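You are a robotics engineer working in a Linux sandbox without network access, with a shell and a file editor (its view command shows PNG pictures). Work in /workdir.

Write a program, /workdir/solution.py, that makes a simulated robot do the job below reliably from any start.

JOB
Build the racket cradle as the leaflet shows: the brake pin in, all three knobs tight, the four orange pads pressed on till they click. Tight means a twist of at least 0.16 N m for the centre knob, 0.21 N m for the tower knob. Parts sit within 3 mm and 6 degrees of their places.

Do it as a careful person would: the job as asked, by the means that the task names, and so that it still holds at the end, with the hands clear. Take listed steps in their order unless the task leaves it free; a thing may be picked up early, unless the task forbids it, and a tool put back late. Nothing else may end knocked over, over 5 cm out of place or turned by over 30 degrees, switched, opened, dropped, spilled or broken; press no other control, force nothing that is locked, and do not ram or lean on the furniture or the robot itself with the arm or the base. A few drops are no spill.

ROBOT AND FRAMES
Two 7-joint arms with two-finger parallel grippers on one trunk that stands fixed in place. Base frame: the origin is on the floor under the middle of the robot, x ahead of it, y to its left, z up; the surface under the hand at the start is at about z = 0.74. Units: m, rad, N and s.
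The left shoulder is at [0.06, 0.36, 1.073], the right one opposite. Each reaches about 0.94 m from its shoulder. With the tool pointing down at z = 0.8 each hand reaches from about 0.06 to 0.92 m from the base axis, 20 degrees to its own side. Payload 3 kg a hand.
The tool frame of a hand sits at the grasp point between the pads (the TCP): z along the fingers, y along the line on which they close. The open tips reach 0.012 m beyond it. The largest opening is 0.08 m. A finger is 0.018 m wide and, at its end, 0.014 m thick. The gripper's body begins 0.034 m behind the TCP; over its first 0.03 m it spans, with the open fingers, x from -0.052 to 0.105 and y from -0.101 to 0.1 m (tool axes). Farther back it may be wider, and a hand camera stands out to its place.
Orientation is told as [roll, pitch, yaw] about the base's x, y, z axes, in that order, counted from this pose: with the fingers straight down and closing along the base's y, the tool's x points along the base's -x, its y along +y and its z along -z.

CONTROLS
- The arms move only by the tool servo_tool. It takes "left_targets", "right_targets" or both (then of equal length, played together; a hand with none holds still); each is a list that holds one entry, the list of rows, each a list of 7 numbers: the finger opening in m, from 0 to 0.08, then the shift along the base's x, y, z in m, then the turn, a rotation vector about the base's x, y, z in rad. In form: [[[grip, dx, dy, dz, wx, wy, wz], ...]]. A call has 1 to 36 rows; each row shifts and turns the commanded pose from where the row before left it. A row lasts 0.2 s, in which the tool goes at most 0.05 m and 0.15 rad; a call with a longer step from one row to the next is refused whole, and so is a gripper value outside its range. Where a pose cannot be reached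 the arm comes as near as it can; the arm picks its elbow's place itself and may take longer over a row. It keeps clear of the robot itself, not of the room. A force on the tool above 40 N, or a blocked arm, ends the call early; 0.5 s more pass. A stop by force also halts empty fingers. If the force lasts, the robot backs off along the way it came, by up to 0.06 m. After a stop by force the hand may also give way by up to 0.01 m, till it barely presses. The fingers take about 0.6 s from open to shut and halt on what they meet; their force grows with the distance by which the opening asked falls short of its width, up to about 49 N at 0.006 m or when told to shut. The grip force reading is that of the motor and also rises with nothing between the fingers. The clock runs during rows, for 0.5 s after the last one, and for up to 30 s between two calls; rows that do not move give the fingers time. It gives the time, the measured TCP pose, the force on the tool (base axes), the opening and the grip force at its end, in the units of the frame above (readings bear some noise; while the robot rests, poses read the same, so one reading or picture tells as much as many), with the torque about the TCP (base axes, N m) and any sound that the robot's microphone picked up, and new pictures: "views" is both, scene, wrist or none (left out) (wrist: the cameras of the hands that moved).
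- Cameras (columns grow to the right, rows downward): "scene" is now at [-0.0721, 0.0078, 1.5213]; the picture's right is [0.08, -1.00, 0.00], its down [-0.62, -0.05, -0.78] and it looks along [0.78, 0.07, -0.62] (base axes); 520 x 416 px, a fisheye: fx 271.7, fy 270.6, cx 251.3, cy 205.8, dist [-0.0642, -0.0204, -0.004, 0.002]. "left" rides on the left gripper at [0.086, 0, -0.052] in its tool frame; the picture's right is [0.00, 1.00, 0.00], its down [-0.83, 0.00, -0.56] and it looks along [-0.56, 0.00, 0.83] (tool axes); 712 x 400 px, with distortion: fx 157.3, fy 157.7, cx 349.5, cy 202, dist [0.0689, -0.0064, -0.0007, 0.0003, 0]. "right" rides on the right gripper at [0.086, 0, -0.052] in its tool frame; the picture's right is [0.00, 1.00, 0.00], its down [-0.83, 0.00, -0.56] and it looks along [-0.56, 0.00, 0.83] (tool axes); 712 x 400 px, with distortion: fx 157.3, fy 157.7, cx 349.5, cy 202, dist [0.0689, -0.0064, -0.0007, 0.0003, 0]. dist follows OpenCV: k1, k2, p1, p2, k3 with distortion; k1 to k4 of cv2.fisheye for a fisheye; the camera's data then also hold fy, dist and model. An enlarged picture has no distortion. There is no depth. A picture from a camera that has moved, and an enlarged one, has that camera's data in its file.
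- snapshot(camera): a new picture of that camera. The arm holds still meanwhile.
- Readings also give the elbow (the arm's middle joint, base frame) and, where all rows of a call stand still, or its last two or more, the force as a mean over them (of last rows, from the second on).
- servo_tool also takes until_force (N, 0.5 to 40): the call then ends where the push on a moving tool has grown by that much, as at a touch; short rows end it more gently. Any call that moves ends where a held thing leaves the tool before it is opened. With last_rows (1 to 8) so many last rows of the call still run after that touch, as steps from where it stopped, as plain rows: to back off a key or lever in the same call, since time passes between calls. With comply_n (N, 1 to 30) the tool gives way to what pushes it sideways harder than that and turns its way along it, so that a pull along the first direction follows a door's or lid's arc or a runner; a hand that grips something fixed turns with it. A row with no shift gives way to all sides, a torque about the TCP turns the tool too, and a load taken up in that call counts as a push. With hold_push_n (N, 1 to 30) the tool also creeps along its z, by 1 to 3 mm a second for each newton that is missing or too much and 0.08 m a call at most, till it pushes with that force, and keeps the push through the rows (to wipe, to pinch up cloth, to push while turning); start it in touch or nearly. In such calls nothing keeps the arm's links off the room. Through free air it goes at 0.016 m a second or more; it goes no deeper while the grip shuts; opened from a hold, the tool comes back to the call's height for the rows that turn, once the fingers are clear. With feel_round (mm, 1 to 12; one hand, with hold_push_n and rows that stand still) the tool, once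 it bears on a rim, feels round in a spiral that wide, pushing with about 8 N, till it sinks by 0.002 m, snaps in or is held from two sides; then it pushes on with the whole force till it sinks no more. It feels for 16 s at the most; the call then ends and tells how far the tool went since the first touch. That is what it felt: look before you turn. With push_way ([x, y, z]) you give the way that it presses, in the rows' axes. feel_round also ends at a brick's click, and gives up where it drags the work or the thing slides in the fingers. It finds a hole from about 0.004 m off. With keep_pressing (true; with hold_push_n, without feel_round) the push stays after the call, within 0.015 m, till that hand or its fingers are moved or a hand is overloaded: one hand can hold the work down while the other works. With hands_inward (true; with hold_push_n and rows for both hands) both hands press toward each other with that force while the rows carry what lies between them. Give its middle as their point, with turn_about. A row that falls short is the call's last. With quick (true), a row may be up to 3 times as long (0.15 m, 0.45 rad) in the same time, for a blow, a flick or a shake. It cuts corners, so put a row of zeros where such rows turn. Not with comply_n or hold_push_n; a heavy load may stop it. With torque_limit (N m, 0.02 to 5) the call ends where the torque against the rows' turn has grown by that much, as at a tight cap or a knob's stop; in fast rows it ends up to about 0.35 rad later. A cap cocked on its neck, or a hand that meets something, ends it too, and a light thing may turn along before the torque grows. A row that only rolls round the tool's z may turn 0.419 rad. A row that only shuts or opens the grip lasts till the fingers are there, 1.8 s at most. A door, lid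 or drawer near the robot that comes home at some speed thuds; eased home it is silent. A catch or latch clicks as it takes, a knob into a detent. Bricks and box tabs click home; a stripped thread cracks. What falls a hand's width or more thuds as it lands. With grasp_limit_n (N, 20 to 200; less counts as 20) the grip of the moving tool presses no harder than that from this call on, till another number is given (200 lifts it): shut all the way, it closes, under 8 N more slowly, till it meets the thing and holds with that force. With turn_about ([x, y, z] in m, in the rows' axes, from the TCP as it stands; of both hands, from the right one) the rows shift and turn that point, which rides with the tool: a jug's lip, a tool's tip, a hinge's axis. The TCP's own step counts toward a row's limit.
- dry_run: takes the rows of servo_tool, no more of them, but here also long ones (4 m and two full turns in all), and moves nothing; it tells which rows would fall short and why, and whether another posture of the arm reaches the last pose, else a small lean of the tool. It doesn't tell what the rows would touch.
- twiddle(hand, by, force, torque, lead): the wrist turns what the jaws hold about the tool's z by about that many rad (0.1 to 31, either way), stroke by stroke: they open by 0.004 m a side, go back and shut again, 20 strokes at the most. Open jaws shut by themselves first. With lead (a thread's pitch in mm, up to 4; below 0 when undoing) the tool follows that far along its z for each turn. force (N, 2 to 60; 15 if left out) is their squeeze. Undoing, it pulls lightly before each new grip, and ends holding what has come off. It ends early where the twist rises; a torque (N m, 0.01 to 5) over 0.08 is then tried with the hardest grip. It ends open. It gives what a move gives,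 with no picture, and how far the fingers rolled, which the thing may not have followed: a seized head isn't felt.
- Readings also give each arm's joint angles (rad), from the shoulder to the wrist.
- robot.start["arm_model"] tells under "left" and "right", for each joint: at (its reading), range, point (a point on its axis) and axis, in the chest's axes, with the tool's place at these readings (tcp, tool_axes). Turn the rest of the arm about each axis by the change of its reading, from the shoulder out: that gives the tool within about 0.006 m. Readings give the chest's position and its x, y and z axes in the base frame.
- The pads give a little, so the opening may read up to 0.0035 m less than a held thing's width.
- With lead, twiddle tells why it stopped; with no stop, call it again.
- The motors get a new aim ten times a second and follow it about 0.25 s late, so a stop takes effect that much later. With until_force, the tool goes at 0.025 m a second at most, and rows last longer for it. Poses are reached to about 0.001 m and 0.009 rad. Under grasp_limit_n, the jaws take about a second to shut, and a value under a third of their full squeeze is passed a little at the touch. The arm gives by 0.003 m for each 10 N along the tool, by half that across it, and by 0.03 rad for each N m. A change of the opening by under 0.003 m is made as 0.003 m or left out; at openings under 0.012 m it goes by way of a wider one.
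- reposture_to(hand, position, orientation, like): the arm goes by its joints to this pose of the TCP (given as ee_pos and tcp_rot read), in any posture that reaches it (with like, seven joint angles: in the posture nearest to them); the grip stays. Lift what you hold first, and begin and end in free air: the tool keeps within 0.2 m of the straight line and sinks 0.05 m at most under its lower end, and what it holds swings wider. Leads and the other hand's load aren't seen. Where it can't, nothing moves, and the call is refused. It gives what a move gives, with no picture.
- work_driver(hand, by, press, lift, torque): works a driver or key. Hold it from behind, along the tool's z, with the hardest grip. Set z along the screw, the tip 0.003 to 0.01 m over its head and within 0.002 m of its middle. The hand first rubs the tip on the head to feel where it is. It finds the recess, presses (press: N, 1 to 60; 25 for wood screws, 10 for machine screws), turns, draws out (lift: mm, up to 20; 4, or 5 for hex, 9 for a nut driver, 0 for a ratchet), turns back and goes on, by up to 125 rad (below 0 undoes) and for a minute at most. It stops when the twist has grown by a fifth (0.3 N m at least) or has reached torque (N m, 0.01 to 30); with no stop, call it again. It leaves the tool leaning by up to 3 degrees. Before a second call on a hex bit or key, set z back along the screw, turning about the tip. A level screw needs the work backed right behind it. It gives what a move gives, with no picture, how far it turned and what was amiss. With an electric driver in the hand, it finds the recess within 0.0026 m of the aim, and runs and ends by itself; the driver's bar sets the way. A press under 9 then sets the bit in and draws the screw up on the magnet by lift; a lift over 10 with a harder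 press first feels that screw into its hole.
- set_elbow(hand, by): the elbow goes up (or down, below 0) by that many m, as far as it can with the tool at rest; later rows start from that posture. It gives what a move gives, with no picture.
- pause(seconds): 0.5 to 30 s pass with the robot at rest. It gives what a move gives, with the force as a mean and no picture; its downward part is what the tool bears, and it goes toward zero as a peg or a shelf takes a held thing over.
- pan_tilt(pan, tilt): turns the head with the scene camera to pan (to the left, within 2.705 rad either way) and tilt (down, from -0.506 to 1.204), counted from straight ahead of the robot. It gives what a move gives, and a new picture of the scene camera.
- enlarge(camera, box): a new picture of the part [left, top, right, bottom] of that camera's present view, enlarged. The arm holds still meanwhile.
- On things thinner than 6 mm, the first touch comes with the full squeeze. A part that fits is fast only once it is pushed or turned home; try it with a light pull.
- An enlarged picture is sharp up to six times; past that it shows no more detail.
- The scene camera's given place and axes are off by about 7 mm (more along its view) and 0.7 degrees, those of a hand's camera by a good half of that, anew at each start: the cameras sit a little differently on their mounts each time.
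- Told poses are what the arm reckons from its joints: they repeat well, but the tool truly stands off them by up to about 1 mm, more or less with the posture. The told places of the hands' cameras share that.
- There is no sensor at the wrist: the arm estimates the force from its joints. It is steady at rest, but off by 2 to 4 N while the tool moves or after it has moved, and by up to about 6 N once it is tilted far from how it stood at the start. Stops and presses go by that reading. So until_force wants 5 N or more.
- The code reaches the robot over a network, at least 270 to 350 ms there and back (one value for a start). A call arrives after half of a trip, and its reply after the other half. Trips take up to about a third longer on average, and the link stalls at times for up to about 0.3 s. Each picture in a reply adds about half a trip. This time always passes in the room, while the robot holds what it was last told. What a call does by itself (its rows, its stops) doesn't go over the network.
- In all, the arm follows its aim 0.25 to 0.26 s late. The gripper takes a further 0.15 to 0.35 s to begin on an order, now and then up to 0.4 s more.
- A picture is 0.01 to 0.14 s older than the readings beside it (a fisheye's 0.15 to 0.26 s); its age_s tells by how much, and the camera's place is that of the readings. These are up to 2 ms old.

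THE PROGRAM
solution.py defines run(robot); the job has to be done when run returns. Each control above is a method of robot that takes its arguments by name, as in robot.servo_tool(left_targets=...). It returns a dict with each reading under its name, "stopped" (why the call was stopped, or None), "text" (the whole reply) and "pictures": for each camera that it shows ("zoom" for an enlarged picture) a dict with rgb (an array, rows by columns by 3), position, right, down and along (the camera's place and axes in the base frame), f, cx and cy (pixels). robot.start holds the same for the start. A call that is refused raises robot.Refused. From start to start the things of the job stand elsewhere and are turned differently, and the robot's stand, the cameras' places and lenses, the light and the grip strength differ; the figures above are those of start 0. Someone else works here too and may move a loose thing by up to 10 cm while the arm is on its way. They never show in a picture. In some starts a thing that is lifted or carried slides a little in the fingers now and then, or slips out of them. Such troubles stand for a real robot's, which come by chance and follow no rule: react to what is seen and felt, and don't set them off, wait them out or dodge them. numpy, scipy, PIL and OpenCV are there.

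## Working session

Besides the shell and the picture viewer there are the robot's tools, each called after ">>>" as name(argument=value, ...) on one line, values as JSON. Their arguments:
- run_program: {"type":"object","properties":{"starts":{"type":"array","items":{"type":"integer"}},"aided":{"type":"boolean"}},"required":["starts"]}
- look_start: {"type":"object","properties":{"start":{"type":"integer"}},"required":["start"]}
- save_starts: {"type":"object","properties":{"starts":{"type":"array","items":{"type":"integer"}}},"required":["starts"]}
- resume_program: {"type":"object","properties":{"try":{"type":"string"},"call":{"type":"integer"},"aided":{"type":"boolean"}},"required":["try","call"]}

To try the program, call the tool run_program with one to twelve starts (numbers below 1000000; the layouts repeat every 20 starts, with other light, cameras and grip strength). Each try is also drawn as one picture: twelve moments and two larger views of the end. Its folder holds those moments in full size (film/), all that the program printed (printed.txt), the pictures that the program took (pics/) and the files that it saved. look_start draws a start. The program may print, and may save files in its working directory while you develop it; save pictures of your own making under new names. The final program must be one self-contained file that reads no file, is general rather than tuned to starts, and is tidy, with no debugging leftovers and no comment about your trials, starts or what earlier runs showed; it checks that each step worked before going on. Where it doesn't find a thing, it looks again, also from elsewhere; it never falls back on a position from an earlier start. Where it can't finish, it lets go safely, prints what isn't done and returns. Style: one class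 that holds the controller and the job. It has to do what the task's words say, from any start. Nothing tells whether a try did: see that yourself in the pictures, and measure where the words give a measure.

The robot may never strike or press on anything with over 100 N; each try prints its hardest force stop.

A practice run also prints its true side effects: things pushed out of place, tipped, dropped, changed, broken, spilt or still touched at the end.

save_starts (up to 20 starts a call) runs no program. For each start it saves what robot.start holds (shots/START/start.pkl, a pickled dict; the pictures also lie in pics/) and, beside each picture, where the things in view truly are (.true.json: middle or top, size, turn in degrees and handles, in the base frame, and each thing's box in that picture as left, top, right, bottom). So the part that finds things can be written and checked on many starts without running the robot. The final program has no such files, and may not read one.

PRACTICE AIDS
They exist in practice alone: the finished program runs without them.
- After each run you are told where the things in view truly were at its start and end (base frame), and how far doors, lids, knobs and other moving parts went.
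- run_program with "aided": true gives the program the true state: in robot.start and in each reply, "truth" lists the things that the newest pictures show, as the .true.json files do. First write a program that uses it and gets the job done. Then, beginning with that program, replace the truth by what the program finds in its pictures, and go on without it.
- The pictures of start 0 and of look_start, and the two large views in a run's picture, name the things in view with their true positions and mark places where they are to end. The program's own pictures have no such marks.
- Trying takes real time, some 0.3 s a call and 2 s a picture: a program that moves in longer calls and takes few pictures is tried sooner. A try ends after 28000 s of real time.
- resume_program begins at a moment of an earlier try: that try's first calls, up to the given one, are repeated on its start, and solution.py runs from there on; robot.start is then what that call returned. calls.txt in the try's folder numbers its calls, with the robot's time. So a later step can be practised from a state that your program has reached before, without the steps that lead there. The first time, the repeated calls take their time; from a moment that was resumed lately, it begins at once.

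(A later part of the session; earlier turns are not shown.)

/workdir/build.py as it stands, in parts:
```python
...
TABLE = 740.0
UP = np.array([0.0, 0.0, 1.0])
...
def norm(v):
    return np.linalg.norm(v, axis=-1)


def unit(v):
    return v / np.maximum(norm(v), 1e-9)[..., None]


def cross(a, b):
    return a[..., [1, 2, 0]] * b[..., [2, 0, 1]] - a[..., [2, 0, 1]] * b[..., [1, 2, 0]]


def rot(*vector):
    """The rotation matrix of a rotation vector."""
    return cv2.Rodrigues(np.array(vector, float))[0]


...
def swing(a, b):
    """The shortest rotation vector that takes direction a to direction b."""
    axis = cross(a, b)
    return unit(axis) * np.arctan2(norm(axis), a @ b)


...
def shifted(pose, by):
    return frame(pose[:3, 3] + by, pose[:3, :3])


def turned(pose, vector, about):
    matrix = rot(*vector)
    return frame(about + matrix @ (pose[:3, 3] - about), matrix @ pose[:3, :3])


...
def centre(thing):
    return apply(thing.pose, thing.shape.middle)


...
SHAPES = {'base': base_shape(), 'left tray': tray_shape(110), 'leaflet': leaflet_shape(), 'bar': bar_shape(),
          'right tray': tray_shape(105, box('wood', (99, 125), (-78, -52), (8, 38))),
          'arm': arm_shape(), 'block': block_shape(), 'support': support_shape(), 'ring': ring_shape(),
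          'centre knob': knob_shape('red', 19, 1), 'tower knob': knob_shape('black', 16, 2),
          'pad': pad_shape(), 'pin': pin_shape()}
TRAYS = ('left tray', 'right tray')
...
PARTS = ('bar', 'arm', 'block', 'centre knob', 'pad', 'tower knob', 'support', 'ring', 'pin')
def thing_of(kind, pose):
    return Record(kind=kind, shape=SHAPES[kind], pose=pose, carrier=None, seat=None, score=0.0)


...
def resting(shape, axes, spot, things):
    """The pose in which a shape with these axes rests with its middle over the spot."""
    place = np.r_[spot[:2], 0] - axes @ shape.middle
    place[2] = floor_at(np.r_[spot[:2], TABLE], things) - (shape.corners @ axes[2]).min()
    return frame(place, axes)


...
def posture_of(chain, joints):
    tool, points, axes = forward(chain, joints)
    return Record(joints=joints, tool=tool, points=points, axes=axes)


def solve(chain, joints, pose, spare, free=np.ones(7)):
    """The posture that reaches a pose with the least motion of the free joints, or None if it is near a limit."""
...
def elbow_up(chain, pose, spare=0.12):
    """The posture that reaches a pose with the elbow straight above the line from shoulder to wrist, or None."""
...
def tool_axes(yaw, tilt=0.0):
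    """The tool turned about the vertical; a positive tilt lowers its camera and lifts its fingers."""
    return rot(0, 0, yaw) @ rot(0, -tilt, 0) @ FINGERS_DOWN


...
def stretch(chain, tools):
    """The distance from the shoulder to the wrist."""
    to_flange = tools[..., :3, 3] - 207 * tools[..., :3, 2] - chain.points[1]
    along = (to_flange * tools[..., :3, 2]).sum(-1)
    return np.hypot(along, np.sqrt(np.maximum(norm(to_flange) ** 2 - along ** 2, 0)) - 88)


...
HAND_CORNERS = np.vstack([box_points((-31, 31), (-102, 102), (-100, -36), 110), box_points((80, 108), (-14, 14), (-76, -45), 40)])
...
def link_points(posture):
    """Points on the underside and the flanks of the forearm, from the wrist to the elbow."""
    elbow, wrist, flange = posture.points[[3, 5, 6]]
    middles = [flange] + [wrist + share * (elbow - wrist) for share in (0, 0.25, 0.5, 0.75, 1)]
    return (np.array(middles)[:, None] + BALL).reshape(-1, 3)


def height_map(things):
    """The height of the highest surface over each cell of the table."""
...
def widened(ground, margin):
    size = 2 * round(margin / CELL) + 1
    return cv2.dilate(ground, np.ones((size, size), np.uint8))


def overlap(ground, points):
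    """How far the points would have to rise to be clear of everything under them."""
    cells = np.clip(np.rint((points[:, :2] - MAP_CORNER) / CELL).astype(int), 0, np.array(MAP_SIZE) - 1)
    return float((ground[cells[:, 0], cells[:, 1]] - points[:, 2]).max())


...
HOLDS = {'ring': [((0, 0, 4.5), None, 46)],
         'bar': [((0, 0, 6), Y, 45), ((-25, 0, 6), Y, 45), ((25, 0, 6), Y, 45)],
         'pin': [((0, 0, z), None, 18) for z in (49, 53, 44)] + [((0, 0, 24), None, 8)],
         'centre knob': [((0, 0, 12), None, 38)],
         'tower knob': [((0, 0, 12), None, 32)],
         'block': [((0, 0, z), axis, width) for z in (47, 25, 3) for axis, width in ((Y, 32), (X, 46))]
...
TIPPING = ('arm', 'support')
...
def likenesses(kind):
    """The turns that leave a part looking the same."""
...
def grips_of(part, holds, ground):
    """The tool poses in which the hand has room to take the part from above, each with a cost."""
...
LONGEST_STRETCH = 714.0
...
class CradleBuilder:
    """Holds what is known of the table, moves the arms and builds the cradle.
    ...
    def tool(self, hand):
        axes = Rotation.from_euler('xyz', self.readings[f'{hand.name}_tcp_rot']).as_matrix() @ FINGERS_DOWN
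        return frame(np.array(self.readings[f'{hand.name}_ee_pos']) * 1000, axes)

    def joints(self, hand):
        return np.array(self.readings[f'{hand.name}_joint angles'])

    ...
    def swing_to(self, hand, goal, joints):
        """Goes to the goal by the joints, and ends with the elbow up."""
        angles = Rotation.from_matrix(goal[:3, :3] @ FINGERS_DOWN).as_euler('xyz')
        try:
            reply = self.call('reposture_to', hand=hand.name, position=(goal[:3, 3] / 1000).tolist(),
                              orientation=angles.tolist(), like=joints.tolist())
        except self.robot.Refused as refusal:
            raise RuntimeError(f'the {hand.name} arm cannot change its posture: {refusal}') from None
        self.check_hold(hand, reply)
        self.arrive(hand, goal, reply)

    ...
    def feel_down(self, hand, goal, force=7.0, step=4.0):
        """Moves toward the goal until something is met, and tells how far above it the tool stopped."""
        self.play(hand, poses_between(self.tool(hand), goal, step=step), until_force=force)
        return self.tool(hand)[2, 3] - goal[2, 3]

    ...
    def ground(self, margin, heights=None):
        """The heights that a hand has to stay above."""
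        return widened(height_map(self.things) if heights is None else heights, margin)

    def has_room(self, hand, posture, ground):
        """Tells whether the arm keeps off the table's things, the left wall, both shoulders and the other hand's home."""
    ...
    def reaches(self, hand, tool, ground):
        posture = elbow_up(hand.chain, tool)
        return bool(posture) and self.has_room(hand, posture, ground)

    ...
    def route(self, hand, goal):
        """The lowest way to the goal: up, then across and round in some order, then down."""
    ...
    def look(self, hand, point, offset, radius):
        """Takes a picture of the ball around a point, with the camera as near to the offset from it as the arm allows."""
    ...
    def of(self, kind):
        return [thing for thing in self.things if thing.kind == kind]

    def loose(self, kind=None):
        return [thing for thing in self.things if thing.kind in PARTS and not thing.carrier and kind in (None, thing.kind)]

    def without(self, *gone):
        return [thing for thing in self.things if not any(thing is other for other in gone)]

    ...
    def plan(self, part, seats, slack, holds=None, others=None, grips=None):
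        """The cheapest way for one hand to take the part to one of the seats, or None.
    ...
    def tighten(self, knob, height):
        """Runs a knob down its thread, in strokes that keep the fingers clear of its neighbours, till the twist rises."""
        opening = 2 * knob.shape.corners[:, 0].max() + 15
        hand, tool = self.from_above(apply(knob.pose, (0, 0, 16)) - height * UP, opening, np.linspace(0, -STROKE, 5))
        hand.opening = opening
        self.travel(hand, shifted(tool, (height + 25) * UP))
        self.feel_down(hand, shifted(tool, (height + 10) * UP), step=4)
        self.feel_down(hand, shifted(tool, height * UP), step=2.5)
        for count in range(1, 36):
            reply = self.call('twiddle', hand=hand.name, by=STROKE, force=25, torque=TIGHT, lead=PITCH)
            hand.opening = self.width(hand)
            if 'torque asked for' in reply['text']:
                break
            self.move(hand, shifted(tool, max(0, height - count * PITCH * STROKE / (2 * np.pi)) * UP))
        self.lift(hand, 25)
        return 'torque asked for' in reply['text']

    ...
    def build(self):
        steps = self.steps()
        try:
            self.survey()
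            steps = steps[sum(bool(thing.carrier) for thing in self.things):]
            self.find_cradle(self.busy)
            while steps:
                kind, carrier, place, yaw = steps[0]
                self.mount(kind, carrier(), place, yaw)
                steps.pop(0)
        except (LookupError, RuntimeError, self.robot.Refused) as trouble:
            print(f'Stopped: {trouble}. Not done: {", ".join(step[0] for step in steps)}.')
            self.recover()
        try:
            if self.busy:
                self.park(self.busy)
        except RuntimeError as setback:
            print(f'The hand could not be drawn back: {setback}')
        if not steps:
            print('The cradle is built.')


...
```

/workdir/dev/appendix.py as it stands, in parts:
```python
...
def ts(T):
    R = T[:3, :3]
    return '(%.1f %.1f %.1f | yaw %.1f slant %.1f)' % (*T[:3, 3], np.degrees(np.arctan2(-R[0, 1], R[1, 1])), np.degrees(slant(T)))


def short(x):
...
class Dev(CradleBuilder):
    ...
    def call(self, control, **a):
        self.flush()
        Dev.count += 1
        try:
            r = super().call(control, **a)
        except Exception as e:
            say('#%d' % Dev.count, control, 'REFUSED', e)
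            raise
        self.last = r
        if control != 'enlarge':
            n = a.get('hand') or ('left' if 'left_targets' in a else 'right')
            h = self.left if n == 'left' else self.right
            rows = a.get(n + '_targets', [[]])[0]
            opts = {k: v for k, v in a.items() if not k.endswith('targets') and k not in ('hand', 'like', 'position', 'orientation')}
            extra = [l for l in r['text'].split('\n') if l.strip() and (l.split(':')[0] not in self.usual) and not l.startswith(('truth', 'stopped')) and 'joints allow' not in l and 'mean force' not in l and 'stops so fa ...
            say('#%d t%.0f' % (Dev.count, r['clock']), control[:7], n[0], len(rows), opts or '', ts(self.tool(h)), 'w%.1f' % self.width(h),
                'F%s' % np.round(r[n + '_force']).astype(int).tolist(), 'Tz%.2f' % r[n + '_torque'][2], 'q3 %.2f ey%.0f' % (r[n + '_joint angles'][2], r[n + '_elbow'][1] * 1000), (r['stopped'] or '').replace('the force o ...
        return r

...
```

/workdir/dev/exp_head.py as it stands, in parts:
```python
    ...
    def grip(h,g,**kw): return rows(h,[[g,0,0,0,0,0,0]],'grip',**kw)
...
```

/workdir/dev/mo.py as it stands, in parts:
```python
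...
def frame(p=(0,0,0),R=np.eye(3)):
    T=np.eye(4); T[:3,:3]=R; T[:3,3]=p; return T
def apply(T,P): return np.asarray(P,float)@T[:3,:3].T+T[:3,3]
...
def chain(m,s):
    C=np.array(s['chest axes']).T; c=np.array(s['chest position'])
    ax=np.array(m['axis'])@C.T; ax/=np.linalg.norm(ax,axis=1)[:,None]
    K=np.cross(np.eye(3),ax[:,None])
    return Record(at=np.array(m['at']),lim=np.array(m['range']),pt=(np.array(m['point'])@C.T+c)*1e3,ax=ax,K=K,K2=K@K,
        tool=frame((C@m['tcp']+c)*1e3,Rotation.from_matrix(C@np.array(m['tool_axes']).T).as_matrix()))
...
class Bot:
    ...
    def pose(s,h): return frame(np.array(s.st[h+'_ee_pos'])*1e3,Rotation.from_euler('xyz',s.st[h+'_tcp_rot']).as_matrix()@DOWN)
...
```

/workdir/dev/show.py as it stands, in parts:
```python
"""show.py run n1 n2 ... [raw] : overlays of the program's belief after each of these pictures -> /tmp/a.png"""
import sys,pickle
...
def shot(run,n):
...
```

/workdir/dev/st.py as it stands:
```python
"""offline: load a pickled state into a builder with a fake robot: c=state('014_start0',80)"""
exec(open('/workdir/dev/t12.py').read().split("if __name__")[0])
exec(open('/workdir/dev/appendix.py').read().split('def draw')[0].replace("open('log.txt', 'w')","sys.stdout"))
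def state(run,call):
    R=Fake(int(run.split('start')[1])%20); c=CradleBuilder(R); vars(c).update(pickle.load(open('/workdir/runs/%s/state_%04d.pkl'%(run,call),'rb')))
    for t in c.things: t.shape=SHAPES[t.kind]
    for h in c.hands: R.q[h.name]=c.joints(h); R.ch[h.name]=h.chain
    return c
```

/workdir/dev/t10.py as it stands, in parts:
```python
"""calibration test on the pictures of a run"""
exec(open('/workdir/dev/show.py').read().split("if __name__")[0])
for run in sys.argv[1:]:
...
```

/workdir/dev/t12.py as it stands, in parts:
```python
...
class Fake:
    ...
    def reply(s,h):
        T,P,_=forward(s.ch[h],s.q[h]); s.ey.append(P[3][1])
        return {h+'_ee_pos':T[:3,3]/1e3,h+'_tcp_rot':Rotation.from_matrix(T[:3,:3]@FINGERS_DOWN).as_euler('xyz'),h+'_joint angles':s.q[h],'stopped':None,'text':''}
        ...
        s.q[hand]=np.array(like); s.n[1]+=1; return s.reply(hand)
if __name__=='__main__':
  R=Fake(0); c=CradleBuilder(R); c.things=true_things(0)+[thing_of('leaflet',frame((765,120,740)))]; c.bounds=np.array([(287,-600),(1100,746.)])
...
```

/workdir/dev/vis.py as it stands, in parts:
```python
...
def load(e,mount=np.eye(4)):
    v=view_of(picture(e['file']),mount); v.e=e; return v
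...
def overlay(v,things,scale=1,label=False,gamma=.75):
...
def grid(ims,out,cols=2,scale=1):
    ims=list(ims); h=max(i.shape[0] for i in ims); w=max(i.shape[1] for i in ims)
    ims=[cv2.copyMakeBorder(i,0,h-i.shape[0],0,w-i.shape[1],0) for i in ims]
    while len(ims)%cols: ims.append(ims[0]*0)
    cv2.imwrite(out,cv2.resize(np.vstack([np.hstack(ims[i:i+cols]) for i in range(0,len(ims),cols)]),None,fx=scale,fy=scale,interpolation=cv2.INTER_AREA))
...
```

```bash
cd /workdir && grep -n "reposture_to" runs/023_start5/calls.txt | tail -12 | cut -c1-330 | head -6; grep -c "slipped" runs/023_start*/log.txt; grep -c "has moved\|not where" runs/023_start*/log.txt; cat runs/023_start{0,2,7,8}/printed.txt | cut -c1-150; sed -n 3445,3460p runs/023_start5/log.txt | cut -c1-220;  sed -n 775,786p runs/023_start0/log.txt | cut -c1-220
```

```text
558:558 1322.8 s reposture_to
561:561 1330.9 s reposture_to
576:576 1359.0 s reposture_to
579:579 1364.4 s reposture_to
600:600 1404.1 s reposture_to
639:639 1477.5 s reposture_to
runs/023_start0/log.txt:0
runs/023_start2/log.txt:0
runs/023_start3/log.txt:0
runs/023_start4/log.txt:0
runs/023_start5/log.txt:2
runs/023_start6/log.txt:0
runs/023_start7/log.txt:0
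runs/023_start8/log.txt:0
runs/023_start0/log.txt:0
runs/023_start2/log.txt:0
runs/023_start3/log.txt:0
runs/023_start4/log.txt:2
runs/023_start5/log.txt:2
runs/023_start6/log.txt:2
runs/023_start7/log.txt:0
runs/023_start8/log.txt:0
support: the left arm finds no way; trying again
The cradle is built.
calls 683 clock 1762 cpu 42 MB 195
The cradle is built.
calls 621 clock 1812 cpu 39 MB 194
The cradle is built.
calls 633 clock 1679 cpu 39 MB 194
The cradle is built.
calls 632 clock 1692 cpu 40 MB 193
    > search arm
    > plan arm(519.2 559.4 750.3 | yaw -11.6 lean 6.2) s0.77 arr(1, 4, 4) 4
    < plan plan[left c1.02 take(521.7 559.1 760.7 | yaw -11.8 slant 6.2) w40 o54 early3.5 seat(525.3 17.8 850.0 | yaw -52.0 lean 0.0)] 
    > inspect left arm(519.2 559.4 750.3 | yaw -11.6 lean 6.2) s0.77
      #600 t1404 repostu l 0  (519.0 536.2 904.8 | yaw -60.1 slant 0.2) w61.6 F[1, 0, 0] Tz0.03 q3 -0.10 ey398  
      #601 picture 168 fetch/inspect
      > notice rec [arm]
      #602 t1408 servo_t l 10  (563.4 541.2 880.8 | yaw 15.2 slant 17.1) w61.6 F[-1, 1, 1] Tz0.00 q3 -0.14 ey411  
      #603 picture 169 fetch/inspect
    < inspect arm(519.1 559.6 750.5 | yaw -11.6 lean 6.0) s0.82 arm(519.1 559.6 750.5 | yaw -11.6 lean 6.1) s0.82 
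    > plan arm(519.1 559.6 750.5 | yaw -11.6 lean 6.0) s0.82 arr(1, 4, 4) 4
    < plan plan[left c1.02 take(521.6 559.3 760.7 | yaw -11.8 slant 6.0) w40 o54 early3.7 seat(525.3 17.8 850.0 | yaw -52.0 lean 0.0)] 
    > take arm(519.1 559.6 750.5 | yaw -11.6 lean 6.0) s0.82 plan[left c1.02 take(521.6 559.3 760.7 | yaw -11.8 slant 6.0) w40 o54 early3.7 seat(525.3 17.8 850.0 | yaw -52.0 lean 0.0)]
      ! RuntimeError the left arm finds no way
    ! RuntimeError the left arm finds no way
  > recover
      #337 t794 repostu l 0  (427.8 460.5 922.7 | yaw -45.1 slant 0.2) w31.1 F[0, 0, 0] Tz0.09 q3 -0.03 ey364  
      #338 t796 servo_t l 2  (426.7 459.4 873.7 | yaw -45.0 slant 0.2) w31.1 F[0, 0, 1] Tz0.02 q3 -0.04 ey376  
      #339 picture 84 fetch/inspect
      > notice rec [support]
      #340 t799 servo_t l 8  (426.4 456.2 872.1 | yaw 15.2 slant 0.1) w31.1 F[1, 0, 1] Tz0.04 q3 0.04 ey373  
      #341 picture 85 fetch/inspect
    < inspect support(362.2 496.0 748.7 | yaw 68.8 lean 0.1) s0.81 support(362.2 496.0 748.7 | yaw 68.8 lean 0.1) s0.81 
    > plan support(362.2 496.0 748.7 | yaw 68.8 lean 0.1) s0.81 arr(1, 4, 4) 6
    < plan plan[left c0.85 take(358.6 486.6 764.2 | yaw 68.8 slant 11.5) w26 o40 early0.1 seat(588.3 97.8 860.7 | yaw -19.9 lean 0.2)] 
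    > take support(362.2 496.0 748.7 | yaw 68.8 lean 0.1) s0.81 plan[left c0.85 take(358.6 486.6 764.2 | yaw 68.8 slant 11.5) w26 o40 early0.1 seat(588.3 97.8 860.7 | yaw -19.9 lean 0.2)]
      ! RuntimeError the left arm finds no way
    ! RuntimeError the left arm finds no way
```

View /workdir/runs/023_start5/film.png

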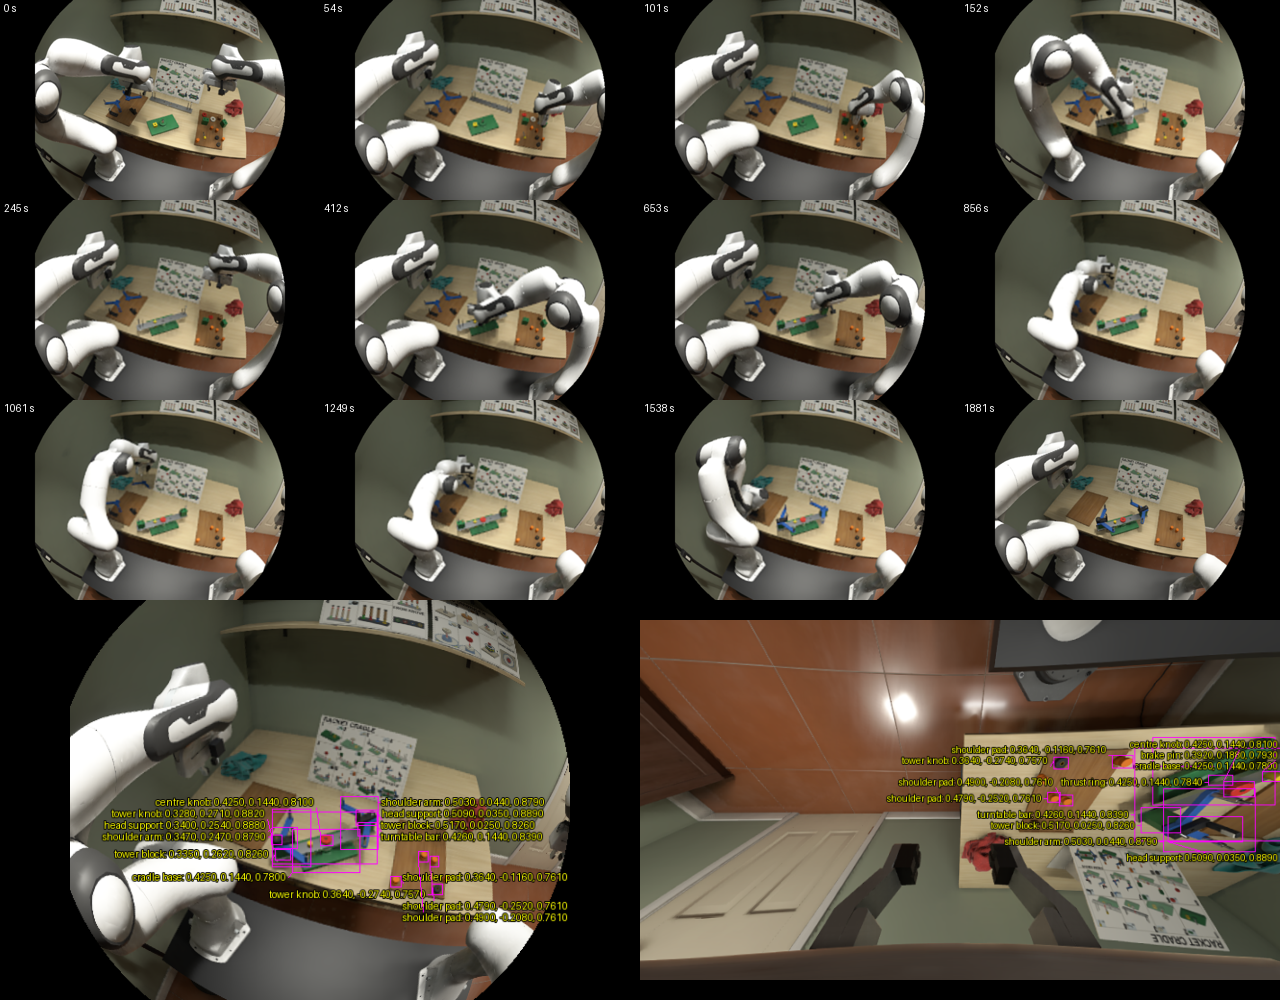

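```bash
cd /workdir && cat > /tmp/t.py <<'E'
exec(open('/workdir/dev/st.py').read())
c=state('023_start5',691); h=c.right; R=c.robot
T=frame((328.4,270.9,923.1),tool_axes(np.radians(135.2)))
p=elbow_up(h.chain,T); print(p.joints.round(2))
q=p.joints.copy()
for q3 in np.linspace(0,.56,8):
    q[2]=q3; p=solve(h.chain,q,T,0,np.arange(7)!=2); q=p.joints.copy()
print(q.round(3).tolist(),p.points[3].round(), p.points[5].round())
R.q['left']=elbow_up(c.left.chain,c.left.home).joints; print('left',R.q['left'].round(2),posture_of(c.left.chain,R.q['left']).points.round()); c.readings.update(R.reply('left'))
R.q['right']=q; c.readings.update(R.reply('right')); c.busy=h; h.opening=46.; c.readings['right_gripper_width']=.046
f=R.reposture_to
def rp(**a): print('reposture',np.round(a['position'],3),np.round(a['orientation'],2),np.round(a['like'],2)); return f(**a)
R.reposture_to=rp; c.picture=lambda *a:None
seat=c.of('bar')[0].pose@frame((160,0,84)); middle=apply(seat,(0,0,9)); outward = unit((seat[:3, 3] - centre(c.base) - (1, 0, 0)) * (1, 1, 0))
c.look(h,middle,130*UP+85*cross(UP,outward),60); print(ts(c.tool(h)))
E
python /tmp/t.py; cat dev/mo.py | head -40
```

```text
[ 1.17  0.57  0.    1.64 -0.    0.93 -1.19]
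[0.706, 0.654, 0.56, 1.626, -0.4, 0.979, -0.961] [ 220. -166. 1281.] [ 313.  184. 1130.]
left [-0.31 -0.91  0.    2.7  -0.    1.34 -1.88] [[  60.  360. 1073.]
 [  60.  360. 1073.]
 [-177.  285. 1268.]
 [-129.  300. 1333.]
 [ 246.  419. 1327.]
 [ 246.  419. 1327.]
 [ 330.  445. 1220.]]
reposture [0.218 0.292 0.959] [0.   0.   2.09] [ 1.33  0.48  0.    1.69 -0.    0.97 -0.76]
(218.3 291.8 958.7 | yaw 120.0 slant 0.0)
"""light motion layer for experiments (mm, 4x4 poses)"""
import numpy as np, cv2, json
from types import SimpleNamespace as Record
from scipy.spatial.transform import Rotation
DOWN=np.diag([-1.,1,-1])
def rot(x,y=None,z=None): return cv2.Rodrigues(np.array(x if y is None else (x,y,z),float))[0]
def rotvec(R): return Rotation.from_matrix(R).as_rotvec()
def frame(p=(0,0,0),R=np.eye(3)):
    T=np.eye(4); T[:3,:3]=R; T[:3,3]=p; return T
def apply(T,P): return np.asarray(P,float)@T[:3,:3].T+T[:3,3]
def shifted(T,d): return frame(T[:3,3]+d,T[:3,:3])
def Y(a,tilt=0): return rot(0,0,np.radians(a))@DOWN@rot(0,np.radians(tilt),0)
def chain(m,s):
    C=np.array(s['chest axes']).T; c=np.array(s['chest position'])
    ax=np.array(m['axis'])@C.T; ax/=np.linalg.norm(ax,axis=1)[:,None]
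    K=np.cross(np.eye(3),ax[:,None])
    return Record(at=np.array(m['at']),lim=np.array(m['range']),pt=(np.array(m['point'])@C.T+c)*1e3,ax=ax,K=K,K2=K@K,
        tool=frame((C@m['tcp']+c)*1e3,Rotation.from_matrix(C@np.array(m['tool_axes']).T).as_matrix()))
def fk(a,q):
    d=(q-a.at)[:,None,None]; E=np.eye(3)+np.sin(d)*a.K+(1-np.cos(d))*a.K2
    R=np.eye(3); t=np.zeros(3); P=np.zeros((7,3)); A=np.zeros((7,3))
    for i in range(7):
        P[i]=R@a.pt[i]+t; A[i]=R@a.ax[i]; R=R@E[i]; t=P[i]-R@a.pt[i]
    return frame(t,R)@a.tool,P,A
def ik(a,T,q,it=8):
    for _ in range(it):
        B,P,A=fk(a,q); D=T[:3,:3]@B[:3,:3].T; e=np.r_[(T[:3,3]-B[:3,3])/1e3,(D-D.T)[[2,0,1],[1,2,0]]/2]
        if np.abs(e).max()<3e-4: return q if q[3]>.6 and (q>a.lim[:,0]+.05).all() and (q<a.lim[:,1]-.05).all() else None
        J=np.c_[np.cross(A,B[:3,3]-P)/1e3,A]; dq=J@np.linalg.solve(J.T@J+1e-4*np.eye(6),e)
        q=q+dq/max(1,np.abs(dq).max()/.4)
def between(A,B,step=48,wind=0):
    c=np.cross(A[:3,2],B[:3,2]); s=np.linalg.norm(c); sw=c/max(s,1e-9)*np.arctan2(s,A[:3,2]@B[:3,2])
    D=A[:3,:3].T@rot(-sw)@B[:3,:3]; tw=np.arctan2(D[1,0],D[0,0]); tw-=wind*np.sign(tw)*2*np.pi
    d=B[:3,3]-A[:3,3]; n=max(1,int(np.ceil(max(np.linalg.norm(d)/step,np.hypot(tw,np.linalg.norm(sw))/.145))))
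    return [frame(A[:3,3]+t*d,rot(t*sw)@A[:3,:3]@rot(0,0,t*tw)) for t in np.arange(1,n+1)/n]
class Bot:
    def __init__(s,robot,S0=None):
        s.robot=robot; s.st=dict(robot.start); S0=S0 or robot.start
        s.arm={h:chain(S0['arm_model'][h],S0) for h in('left','right')}
        s.cmd={h:s.pose(h) for h in s.arm}; s.grip={h:80 for h in s.arm}; s.n=0; s.log=[]; s.verbose=False
```

```bash
cd /workdir && cat > dev/sim.py <<'E'
"""offline planning simulation: sim.py layouts seeds [v] ; vision is stubbed, motion follows the IK"""
exec(open('/workdir/dev/st.py').read())
import collections, traceback
RNG=np.random.default_rng(0)
def slide(*a,**k): pass
def refine(views,thing,doubt,*a,**k): pass
def agreement(*a): return .8
def shown_share(*a): return .5
def detect(*a,**k): return []
def find_hole_end(*a): pass
def edge_support(*a): return 1,1
def rate(views,thing,things): thing.score=.8; return .8
def settle(views,thing,things,doubt=3):
    thing.true=getattr(thing,'true',thing.pose)
    thing.pose=shifted(turned(thing.true,RNG.normal(0,.004,3),centre(thing)),RNG.normal(0,.6,3)); thing.score=.8; return .8
class Robot(Fake):
    want=0; w={'left':80,'right':80}
    def servo_tool(s,**a):
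        h='left' if 'left_targets' in a else 'right'; r=Fake.servo_tool(s,**a)
        r[h+'_gripper_width']=max(r[h+'_gripper_width'],s.want/1e3)
        if a.get('until_force',0)>20: r['heard']='snap'
        return r
    def twiddle(s,hand,**a): return dict(s.reply(hand),text='torque asked for')
class Sim(CradleBuilder):
    verbose=False
    def note(s,*a):
        s.notes.append(' '.join(short(x) for x in a))
        if s.verbose: print('   ',s.notes[-1])
    def picture(s,hand,*a):
        s.pics+=1; return Record(screens=[None],pose=s.tool(hand)@hand.camera,f=500)
    def notice(s,*a):
        for t in s.loose(): t.score=.8
        if s.dropped: s.things.append(s.dropped); s.dropped=None
    def gauge_grasp(s,hand): pass
    def measure_grasp(s,hand):
        hand.grasp=shifted(hand.grasp,RNG.normal(0,.3,3)*(1,0,1))
        if s.step==s.drop_step and hand.held.kind!='bar':
            s.drop_step=None; p=hand.held; hand.held=None; s.robot.want=0
            a,b=p.pose[:3,3],s.tool(hand)[:3,3]; s.lost_at=a+RNG.uniform(0,1)*(b-a)
            s.dropped=s.scatter(p,s.lost_at,120,True); s.note('DROP',p); raise RuntimeError('dev slip')
    def height_over(s,part,*a):
        part.pose=part.carrier.pose@part.seat; CradleBuilder.height_over(s,part,*a); part.pose=part.carrier.pose@part.seat; return 0.0
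    def scatter(s,p,at,far,tumble):
        others=s.without(p); H=height_map(others); F=height_map([t for t in others if t.kind in TRAYS])
        for _ in range(500):
            d=RNG.normal(size=2); spot=at[:2]+unit(d)*far*np.sqrt(RNG.uniform())
            rests=[r for r,_ in p.shape.rests if p.kind!='pin' or abs(r[2,2])<.01]
            axes=rot(0,0,RNG.uniform(0,6.28))@rests[RNG.integers(len(rests))] if tumble else rot(0,0,RNG.uniform(-.5,.5))@p.pose[:3,:3]
            T=resting(p.shape,axes,spot,others); pts=apply(T,p.shape.skin)
            if overlap(widened(H,2),pts)<.5 and (pts[:,:2]>s.bounds[0]).all() and (pts[:,:2]<s.bounds[1]).all():
                p.pose=p.true=T; break
        p.score=.8; return p
    def take(s,part,plan,*a,**k):
        s.robot.want=plan.grip.width
        if s.verbose: s.note('take',part,plan)
        return CradleBuilder.take(s,part,plan,*a,**k)
    def let_go(s,hand,*a):
        s.robot.want=0; p=CradleBuilder.let_go(s,hand,*a)
        if apply(p.pose,p.shape.corners)[:,2].min()<TABLE+20 and p.kind!='pin':
            ups=np.vstack([r[2]@likenesses(p.kind)[:,:3,:3] for r,_ in p.shape.rests]); up=ups[(ups@p.pose[2,:3]).argmax()]
            p.pose=resting(p.shape,rot(*swing(p.pose[:3,:3]@up,UP))@p.pose[:3,:3],centre(p),s.without(p))
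        p.true=p.pose; return p
    def put_down(s,part,plan,*a,**k):
        s.note('put',part,plan.hand,plan.seat); s.puts+=1; return CradleBuilder.put_down(s,part,plan,*a,**k)
    def inspect(s,hand,part):
        if s.step==s.move_step:
            s.move_step=None; s.scatter(part,centre(part),100,False); s.note('MOVE',part)
        return CradleBuilder.inspect(s,hand,part)
    def mount(s,kind,*a):
        s.step+=1
        if s.verbose: print('step',s.step,kind)
        return CradleBuilder.mount(s,kind,*a)
    def survey(s): pass
def make(layout,seed):
    global RNG; RNG=np.random.default_rng(seed*100+layout)
    f=sorted(glob.glob('/workdir/runs/02[34]_start%d/state_*.pkl'%layout))[0]
    R=Robot(layout); c=Sim(R); vars(c).update(pickle.load(open(f,'rb')))
    for t in c.things: t.shape=SHAPES[t.kind]
    for h in c.hands: R.q[h.name]=c.joints(h); R.ch[h.name]=h.chain; c.readings.update(R.reply(h.name))
    fresh=Sim(R)
    for h,g in zip(c.hands,fresh.hands): h.home=g.home; [setattr(h,k,v) for k,v in vars(g).items() if not hasattr(h,k)]
    c.notes=[]; c.pics=c.puts=0; c.step=-1; c.dropped=None
    c.move_step=RNG.integers(16) if seed else None; c.drop_step=RNG.integers(16) if seed%2==0 and seed else None
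    c.missing=[k for k in PARTS for _ in range(SHAPES[k].count-len(c.of(k)))]
    for k in c.missing: c.things.append(c.scatter(thing_of(k,np.eye(4)),centre(c.of(TRAYS[k not in TIPPING])[0]),130,False))
    return c
def one(a):
    global print
    import builtins
    c=make(*a); t=time.process_time(); out=[]
    print=lambda *x: (out.append(' '.join(map(str,x))),Sim.verbose and builtins.print(*x))
    try: c.build()
    except Exception: out.append(traceback.format_exc()[-600:])
    print=builtins.print
    ok=out[-1]=='The cradle is built.'; cnt=collections.Counter(o.replace('; trying again','').split('. Not done')[0] for o in out if 'dev slip' not in o and o!='The cradle is built.')
    return ok,'%d/%d %s cpu%.0f calls%s puts%d %s %s %s'%(*a,'ok' if ok else 'FAIL@%d'%c.step,time.process_time()-t,c.robot.n,c.puts,c.missing or '',dict(cnt) or '','' if ok else [n for n in c.notes if n[:4] in('MOVE','DROP')])
if __name__=='__main__':
    rng=lambda s:[i for a in s.split(',') for i in (range(int(a.split('-')[0]),int(a.split('-')[-1])+1))]
    jobs=[(l,s) for s in rng(sys.argv[2]) for l in rng(sys.argv[1])]; Sim.verbose='v' in sys.argv[3:]
    import multiprocessing as mp
    res=[]
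    for ok,line in (map(one,jobs) if len(jobs)==1 else mp.Pool(2).imap(one,jobs)):
        res.append(ok)
        if not('q' in sys.argv[3:] and ok and '{' not in line): print(line[:420],flush=True)
    print(sum(res),'of',len(res))
E
export OMP_NUM_THREADS=1 OPENBLAS_NUM_THREADS=1; time python dev/sim.py 0-19 0
```

```text
0/0 ok cpu12 calls[325, 30] puts1  {'support: the left arm finds no way': 2} 
1/0 ok cpu11 calls[303, 37] puts0 ['pad']  
2/0 ok cpu11 calls[296, 35] puts0   
3/0 ok cpu14 calls[340, 32] puts2   
4/0 ok cpu11 calls[301, 29] puts0   
5/0 ok cpu11 calls[307, 30] puts0   
6/0 ok cpu33 calls[305, 32] puts0  {'support: no way is found to take the support': 1, 'support: the left arm finds no way': 1} 
7/0 ok cpu12 calls[326, 24] puts0   
8/0 ok cpu12 calls[317, 19] puts0   
9/0 FAIL@9 cpu8 calls[180, 11] puts0  {'support: the left arm finds no way': 8, 'Stopped: the support could not be put on': 1} []
10/0 ok cpu12 calls[307, 22] puts0   
11/0 FAIL@9 cpu8 calls[161, 17] puts0  {'support: the left arm finds no way': 8, 'Stopped: the support could not be put on': 1} []
12/0 ok cpu12 calls[311, 31] puts0   
13/0 FAIL@0 cpu19 calls[16, 2] puts0 ['pad', 'pad', 'pad', 'pad'] {'ring: no way is found to take the ring': 8, 'Stopped: the ring could not be put on': 1} []
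14/0 FAIL@2 cpu3 calls[51, 5] puts0 ['pad'] {'pin: no way is found to take the pin': 8, 'Stopped: the pin could not be put on': 1} []
15/0 ok cpu12 calls[296, 38] puts0   
16/0 FAIL@1 cpu2 calls[33, 2] puts0  {'bar: no way is found to take the bar': 8, 'Stopped: the bar could not be put on': 1} []
17/0 FAIL@0 cpu80 calls[21, 0] puts0 ['pad'] {'ring: no way is found to take the ring': 8, 'Stopped: the ring could not be put on': 1} []
18/0 ok cpu12 calls[302, 35] puts0  {'arm: no way is found to take the arm': 1} 
19/0 ok cpu13 calls[332, 30] puts1  {'support: the left arm finds no way': 3} 
14 of 20
real	3m1.861s
user	4m54.768s
sys	0m15.829s
```

```bash
cd /workdir && cat > /tmp/t.py <<'E'
exec(open('/workdir/dev/sim.py').read().split("if __name__")[0])
def why(c,part,seats):
    H=height_map(c.without(part)); G=grips_of(part,HOLDS[part.kind],H); g5=c.ground(5,H)
    print(short(part),'grips',len(G))
    for h in c.hands:
        st=np.array([stretch(h.chain,g.tool) for g in G]) if G else np.array([0])
        ok=[g for g in G if stretch(h.chain,g.tool)<LONGEST_STRETCH]
        ok2=[g for g in ok if elbow_up(h.chain,g.tool)]
        ok3=[g for g in ok2 if c.reaches(h,g.tool,g5)]
        print('  ',h.name,'min stretch %.0f'%st.min(),len(ok),len(ok2),len(ok3),[ts(g.tool) for g in ok3[:2]])
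for l,k in ((13,'ring'),(14,'pin'),(16,'bar'),(17,'ring')):
    c=make(l,0); print(l,c.bounds.round().tolist(),short(c.base),[short(t) for t in c.of('leaflet')])
    why(c,c.of(k)[0],None)
    p=c.of(k)[0]; print('    near',[short(t) for t in c.things if t is not p and norm(centre(t)-centre(p))<130])
E
python /tmp/t.py
```

```text
13 [[537.0, -563.0], [1100.0, 767.0]] base(706.3 60.2 740.0 | yaw -108.0 lean 0.0) s0.68 ['leaflet(1014.7 122.3 740.0 | yaw -12.2 lean 0.0) s0.77']
ring(850.4 -206.0 747.9 | yaw 3.3 lean 0.0) s0.80 grips 28
   left min stretch 890 0 0 0 []
   right min stretch 725 0 0 0 []
    near ['right tray(737.4 -205.7 740.0 | yaw -0.1 lean 0.0) s0.63', 'block(773.3 -289.5 747.8 | yaw 11.8 lean 0.1) s0.88', 'block(776.9 -228.8 747.8 | yaw 20.3 lean 0.0) s0.82', 'centre knob(850.6 -140.8 747.8 | yaw 45.0 lean 0.0) s0.82']
14 [[485.0, -513.0], [1100.0, 827.0]] base(614.8 220.8 740.0 | yaw -28.1 lean 0.0) s0.69 ['leaflet(942.4 173.1 740.0 | yaw -1.4 lean 0.0) s0.96']
pin(757.9 -229.9 757.0 | yaw 73.5 lean 90.0) s0.46 grips 0
   left min stretch 0 0 0 0 []
   right min stretch 0 0 0 0 []
    near ['right tray(694.9 -155.2 740.0 | yaw -0.0 lean 0.0) s0.67', 'block(730.3 -208.7 747.9 | yaw 90.3 lean 0.1) s0.76', 'pad(659.2 -254.2 748.0 | yaw -12.9 lean 0.0) s0.71', 'tower knob(740.8 -156.8 747.9 | yaw -3.9 lean 0.0) s0.79', 'ring(802.5 -155.0 748.1 | yaw 5.0 lean 0.1) s0.79']
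16 [[434.0, -505.0], [1100.0, 805.0]] base(645.2 141.0 740.0 | yaw -61.2 lean 0.0) s0.73 ['leaflet(899.5 127.5 740.0 | yaw 5.0 lean 0.0) s0.97']
bar(817.2 169.6 740.0 | yaw 89.4 lean 0.4) s0.81 grips 0
   left min stretch 0 0 0 0 []
   right min stretch 0 0 0 0 []
    near []
17 [[242.0, -754.0], [1100.0, 596.0]] base(413.9 1.1 740.0 | yaw 113.8 lean 0.0) s0.69 ['leaflet(307.9 -94.4 740.0 | yaw 0.0 lean 0.0) s0.96']
ring(552.2 -404.6 748.1 | yaw -0.5 lean 0.0) s0.80 grips 28
   left min stretch 764 0 0 0 []
   right min stretch 390 28 26 26 ['(552.2 -404.6 761.2 | yaw 89.5 slant 0.0)', '(552.2 -404.6 761.8 | yaw 89.5 slant 11.5)']
    near ['right tray(445.0 -404.4 740.0 | yaw -0.0 lean 0.0) s0.66', 'block(501.4 -507.5 747.7 | yaw 90.4 lean 0.1) s0.82', 'block(480.1 -348.9 747.9 | yaw 89.9 lean 0.1) s0.80', 'centre knob(552.4 -339.5 747.9 | yaw 45.5 lean 0.0) s0.81', 'tower knob(482.5 -437.0 747.9 | yaw 23.7 lean 0.0) s0.75', 'pad(426.6 -387.6 748.0 | yaw 3.9 lean 0.0) s0.80']
```

```bash
cd /workdir && python - <<'E'
import sys; sys.argv=['x']
exec(open('/workdir/dev/show.py').read().split("if __name__")[0])
ims=[]
for run,n in (('024_start17',2),('024_start16',2),('024_start13',2),('024_start14',-1)):
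    S=pickle.load(open('/workdir/runs/%s/shots.pkl'%run,'rb'))
    if n<0: n=[s['n'] for s in S if s['hand']=='right' and 'calib' in s['tag']][2]
    v=shot(run,n); last=[]
    for k,p,s,c in S[-1]['things']:
        t=thing_of(k,p); t.score=s; last.append(t)
    im=overlay(v,last,label=False); cv2.putText(im,run+' %d'%n,(4,14),0,.5,(255,255,255),1); ims.append(im)
grid(ims,'/tmp/a.png')
E
grep -h "found leaflet\|found bar" runs/02[34]_start*/log.txt | paste - - | cut -c1-170 | sed 's/lean [0-9.]*//g; s/  */ /g'
```

```text
 found bar(666.5 98.1 740.0 | yaw 83.7 ) s0.79	 found leaflet(766.7 120.3 740.0 | yaw 8.6 ) s0.97
 found bar(721.7 91.3 740.0 | yaw 92.9 ) s0.70	 found leaflet(852.7 96.0 740.0 | yaw -18.6 ) s0.97
 found bar(808.3 128.8 740.0 | yaw 88.2 ) s0.63	 found leaflet(897.5 159.3 740.0 | yaw -1.4 ) s0.98
 found bar(655.9 97.6 740.0 | yaw 100.8 ) s0.68	 found leaflet(778.5 158.6 740.0 | yaw -7.9 ) s0.98
 found bar(639.2 140.5 740.0 | yaw 83.3 ) s0.65	 found leaflet(748.1 122.4 740.0 | yaw -5.7 ) s0.98
 found bar(691.2 129.3 740.0 | yaw 77.6 ) s0.75	 found leaflet(802.9 72.9 740.0 | yaw -5.7 ) s1.00
 found bar(768.2 93.7 740.0 | yaw 70.0 ) s0.82	 found leaflet(918.8 169.9 740.0 | yaw 2.9 ) s0.98
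 found bar(632.4 57.8 740.0 | yaw 93.7 ) s0.82	 found leaflet(734.9 -0.3 740.0 | yaw -2.9 ) s0.97
 found bar(776.4 135.0 740.0 | yaw 77.7 ) s0.73	 found leaflet(897.4 154.8 740.0 | yaw -2.9 ) s0.97
 found bar(627.1 116.7 740.0 | yaw 101.7 ) s0.75	 found leaflet(744.5 244.4 740.0 | yaw -9.3 ) s0.96
 found bar(811.9 109.7 740.0 | yaw 99.6 ) s0.73	 found leaflet(919.0 159.9 740.0 | yaw -5.0 ) s0.96
 found leaflet(911.8 163.4 740.0 | yaw 2.9 ) s0.99	 found bar(808.3 112.7 740.0 | yaw 99.8 ) s0.75
 found bar(892.3 114.6 740.0 | yaw 86.6 ) s0.84	 found leaflet(1014.7 122.3 740.0 | yaw -12.2 ) s0.77
 found bar(839.1 155.7 740.0 | yaw 95.7 ) s0.86	 found leaflet(942.4 173.1 740.0 | yaw -1.4 ) s0.96
 found bar(720.0 177.1 740.0 | yaw 71.7 ) s0.78	 found leaflet(853.3 191.1 740.0 | yaw 7.2 ) s0.97
 found bar(817.2 169.6 740.0 | yaw 89.4 ) s0.81	 found leaflet(899.5 127.5 740.0 | yaw 5.0 ) s0.97
 found leaflet(307.9 -94.4 740.0 | yaw 0.0 ) s0.96	 found bar(593.2 -104.4 740.0 | yaw 85.7 ) s0.80
 found bar(772.6 118.6 740.0 | yaw 86.0 ) s0.60	 found leaflet(879.7 77.1 740.0 | yaw 9.3 ) s0.99
 found bar(715.3 164.4 740.0 | yaw 97.8 ) s0.75	 found leaflet(828.4 221.7 740.0 | yaw 1.4 ) s0.97
 found bar(727.1 120.7 740.0 | yaw 99.9 ) s0.75	 found leaflet(833.4 20.6 740.0 | yaw 6.4 ) s0.97
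```

View /tmp/a.png

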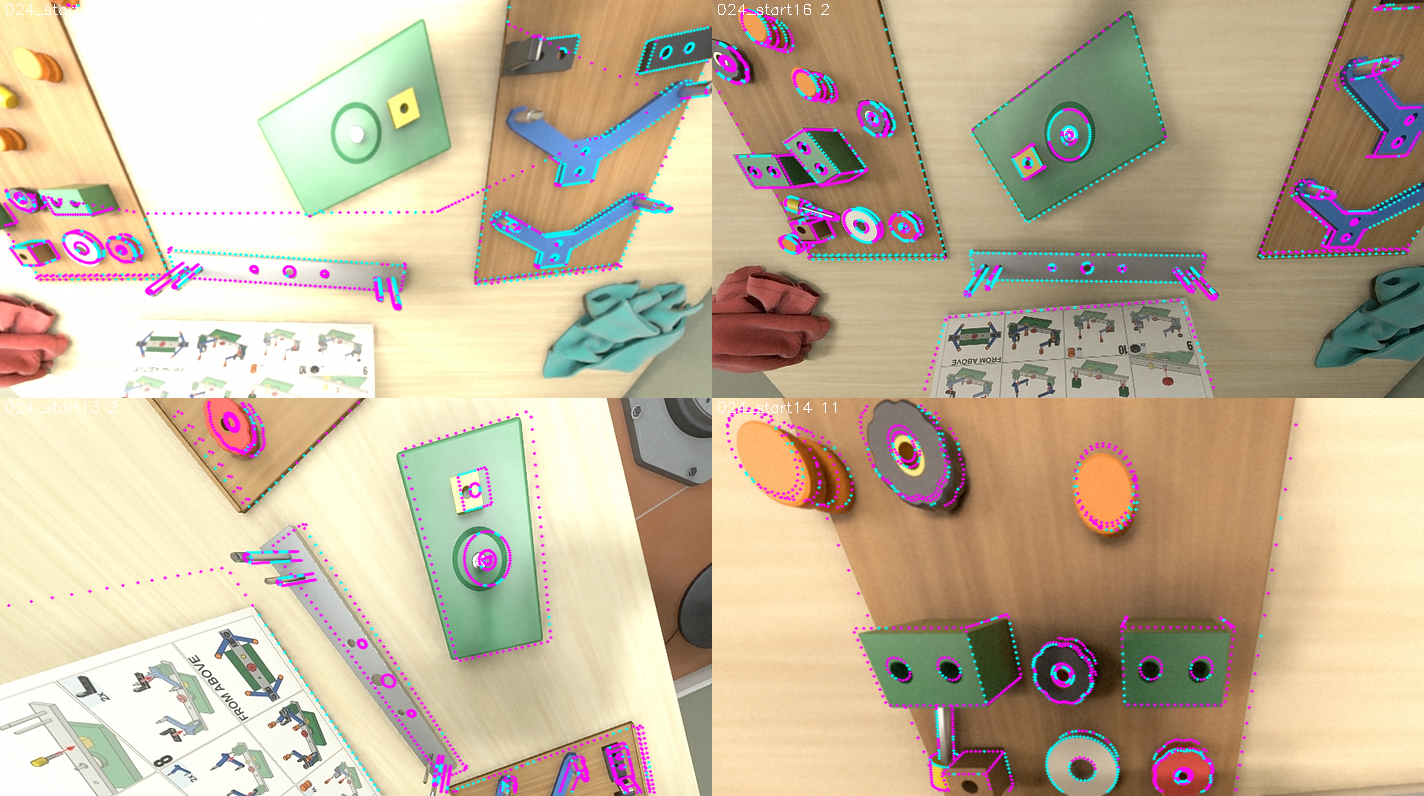

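```bash
cd /workdir && cat > /tmp/t.py <<'E'
exec(open('/workdir/dev/sim.py').read().split("if __name__")[0])
def dbg(s,hand,goal):
    try: return CradleBuilder.route(s,hand,goal)
    except RuntimeError:
        g=s.ground(10); p=elbow_up(hand.chain,goal,0)
        print('from',ts(s.tool(hand)),s.joints(hand).round(2),'to',ts(goal),p and p.joints.round(2),'bounds',s.bounds[1,1].round())
        for dz in (-55,0,50,100):
            p=elbow_up(hand.chain,shifted(goal,dz*UP),0); L=link_points(p); x,y,z=np.vstack([L,apply(p.tool,HAND_CORNERS)]).T
            print('  dz',dz,'room',s.has_room(hand,p,g),'elbow',p.points[3].round(),'maxy(x<200) %.0f'%y[x<200].max(initial=0),'maxy %.0f'%y.max(),'ov %.0f'%overlap(g,L))
        raise LookupError
Sim.route=dbg
for l in (9,11,19,0):
    c=make(l,0); c.build()
E
python /tmp/t.py 2>&1 | grep -v Stopped
```

```text
from (577.5 590.1 841.8 | yaw 45.0 slant 17.2) [-0.37  0.53 -0.08  1.92  0.17  0.99  0.23] to (467.4 579.3 836.1 | yaw -52.7 slant 11.5) [-0.5   0.22  0.    2.51  0.49  0.43 -1.87] bounds 785.0
  dz -55 room True elbow [ 233.  448. 1335.] maxy(x<200) 480 maxy 684 ov -29
  dz 0 room False elbow [ 191.  432. 1364.] maxy(x<200) 495 maxy 684 ov -84
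  dz 50 room False elbow [ 154.  414. 1381.] maxy(x<200) 502 maxy 684 ov -134
  dz 100 room False elbow [ 121.  396. 1392.] maxy(x<200) 505 maxy 684 ov -184
from (511.8 174.4 966.3 | yaw -30.0 slant 0.0) [ 0.48 -0.03 -0.09  2.4  -0.    0.77 -0.13] to (558.0 614.0 851.8 | yaw -15.0 slant 0.0) [-0.47  0.38  0.    2.19  0.    0.57 -0.73] bounds 763.0
  dz -55 room True elbow [ 260.  462. 1310.] maxy(x<200) 462 maxy 721 ov -70
  dz 0 room True elbow [ 232.  448. 1336.] maxy(x<200) 479 maxy 720 ov -124
  dz 50 room False elbow [ 207.  435. 1355.] maxy(x<200) 490 maxy 721 ov -175
  dz 100 room False elbow [ 184.  423. 1369.] maxy(x<200) 486 maxy 721 ov -225
from (506.2 543.2 873.3 | yaw -45.0 slant 0.0) [-0.21  0.16 -0.17  2.46  0.06  0.52 -1.22] to (487.9 587.6 844.4 | yaw 88.1 slant 0.6) [-0.49  0.24  0.    2.45 -0.02  0.45  1.07] bounds 851.0
  dz -55 room True elbow [ 233.  452. 1334.] maxy(x<200) 484 maxy 650 ov -72
  dz 0 room False elbow [ 196.  432. 1361.] maxy(x<200) 496 maxy 650 ov -127
  dz 50 room False elbow [ 164.  415. 1378.] maxy(x<200) 502 maxy 650 ov -176
  dz 100 room False elbow [ 134.  399. 1389.] maxy(x<200) 490 maxy 650 ov -227
from (425.6 456.2 873.1 | yaw 15.0 slant 0.0) [-0.33 -0.09  0.08  2.8   0.02  0.43 -0.01] to (358.0 486.7 819.0 | yaw 68.6 slant 11.5) [-0.41  0.03  0.    2.85  0.33  0.43  0.47] bounds 746.0
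  dz -55 room True elbow [ 209.  415. 1358.] maxy(x<200) 470 maxy 571 ov -25
  dz 0 room False elbow [ 143.  396. 1387.] maxy(x<200) 487 maxy 571 ov -80
  dz 50 room False elbow [  87.  372. 1398.] maxy(x<200) 486 maxy 570 ov -130
  dz 100 room True elbow [  38.  349. 1399.] maxy(x<200) 477 maxy 571 ov -180
```

```bash
cd /workdir && python - <<'E'
import cv2,glob,numpy as np
ims=[cv2.imread(glob.glob('shots/%d/pics/*scene.png'%s)[0]) for s in (0,5,9,11,14,17)]
cv2.imwrite('/tmp/a.png',np.vstack([np.hstack(ims[:3]),np.hstack(ims[3:])]))
E
ls runs | head -30 | tr '\n' ' '
```

```text
002_start0 003_start0 004_start0 005_start0 006_start0 007_start0 008_start0 009_start0 009_start10 009_start4 010_start1 010_start11 010_start13 010_start15 010_start17 010_start2 010_start3 010_start5 010_start6 010_start7 010_start8 010_start9 011_start0 011_start1 012_start0 012_start1 013_start1 014_start0 014_start1 015_start1 
```

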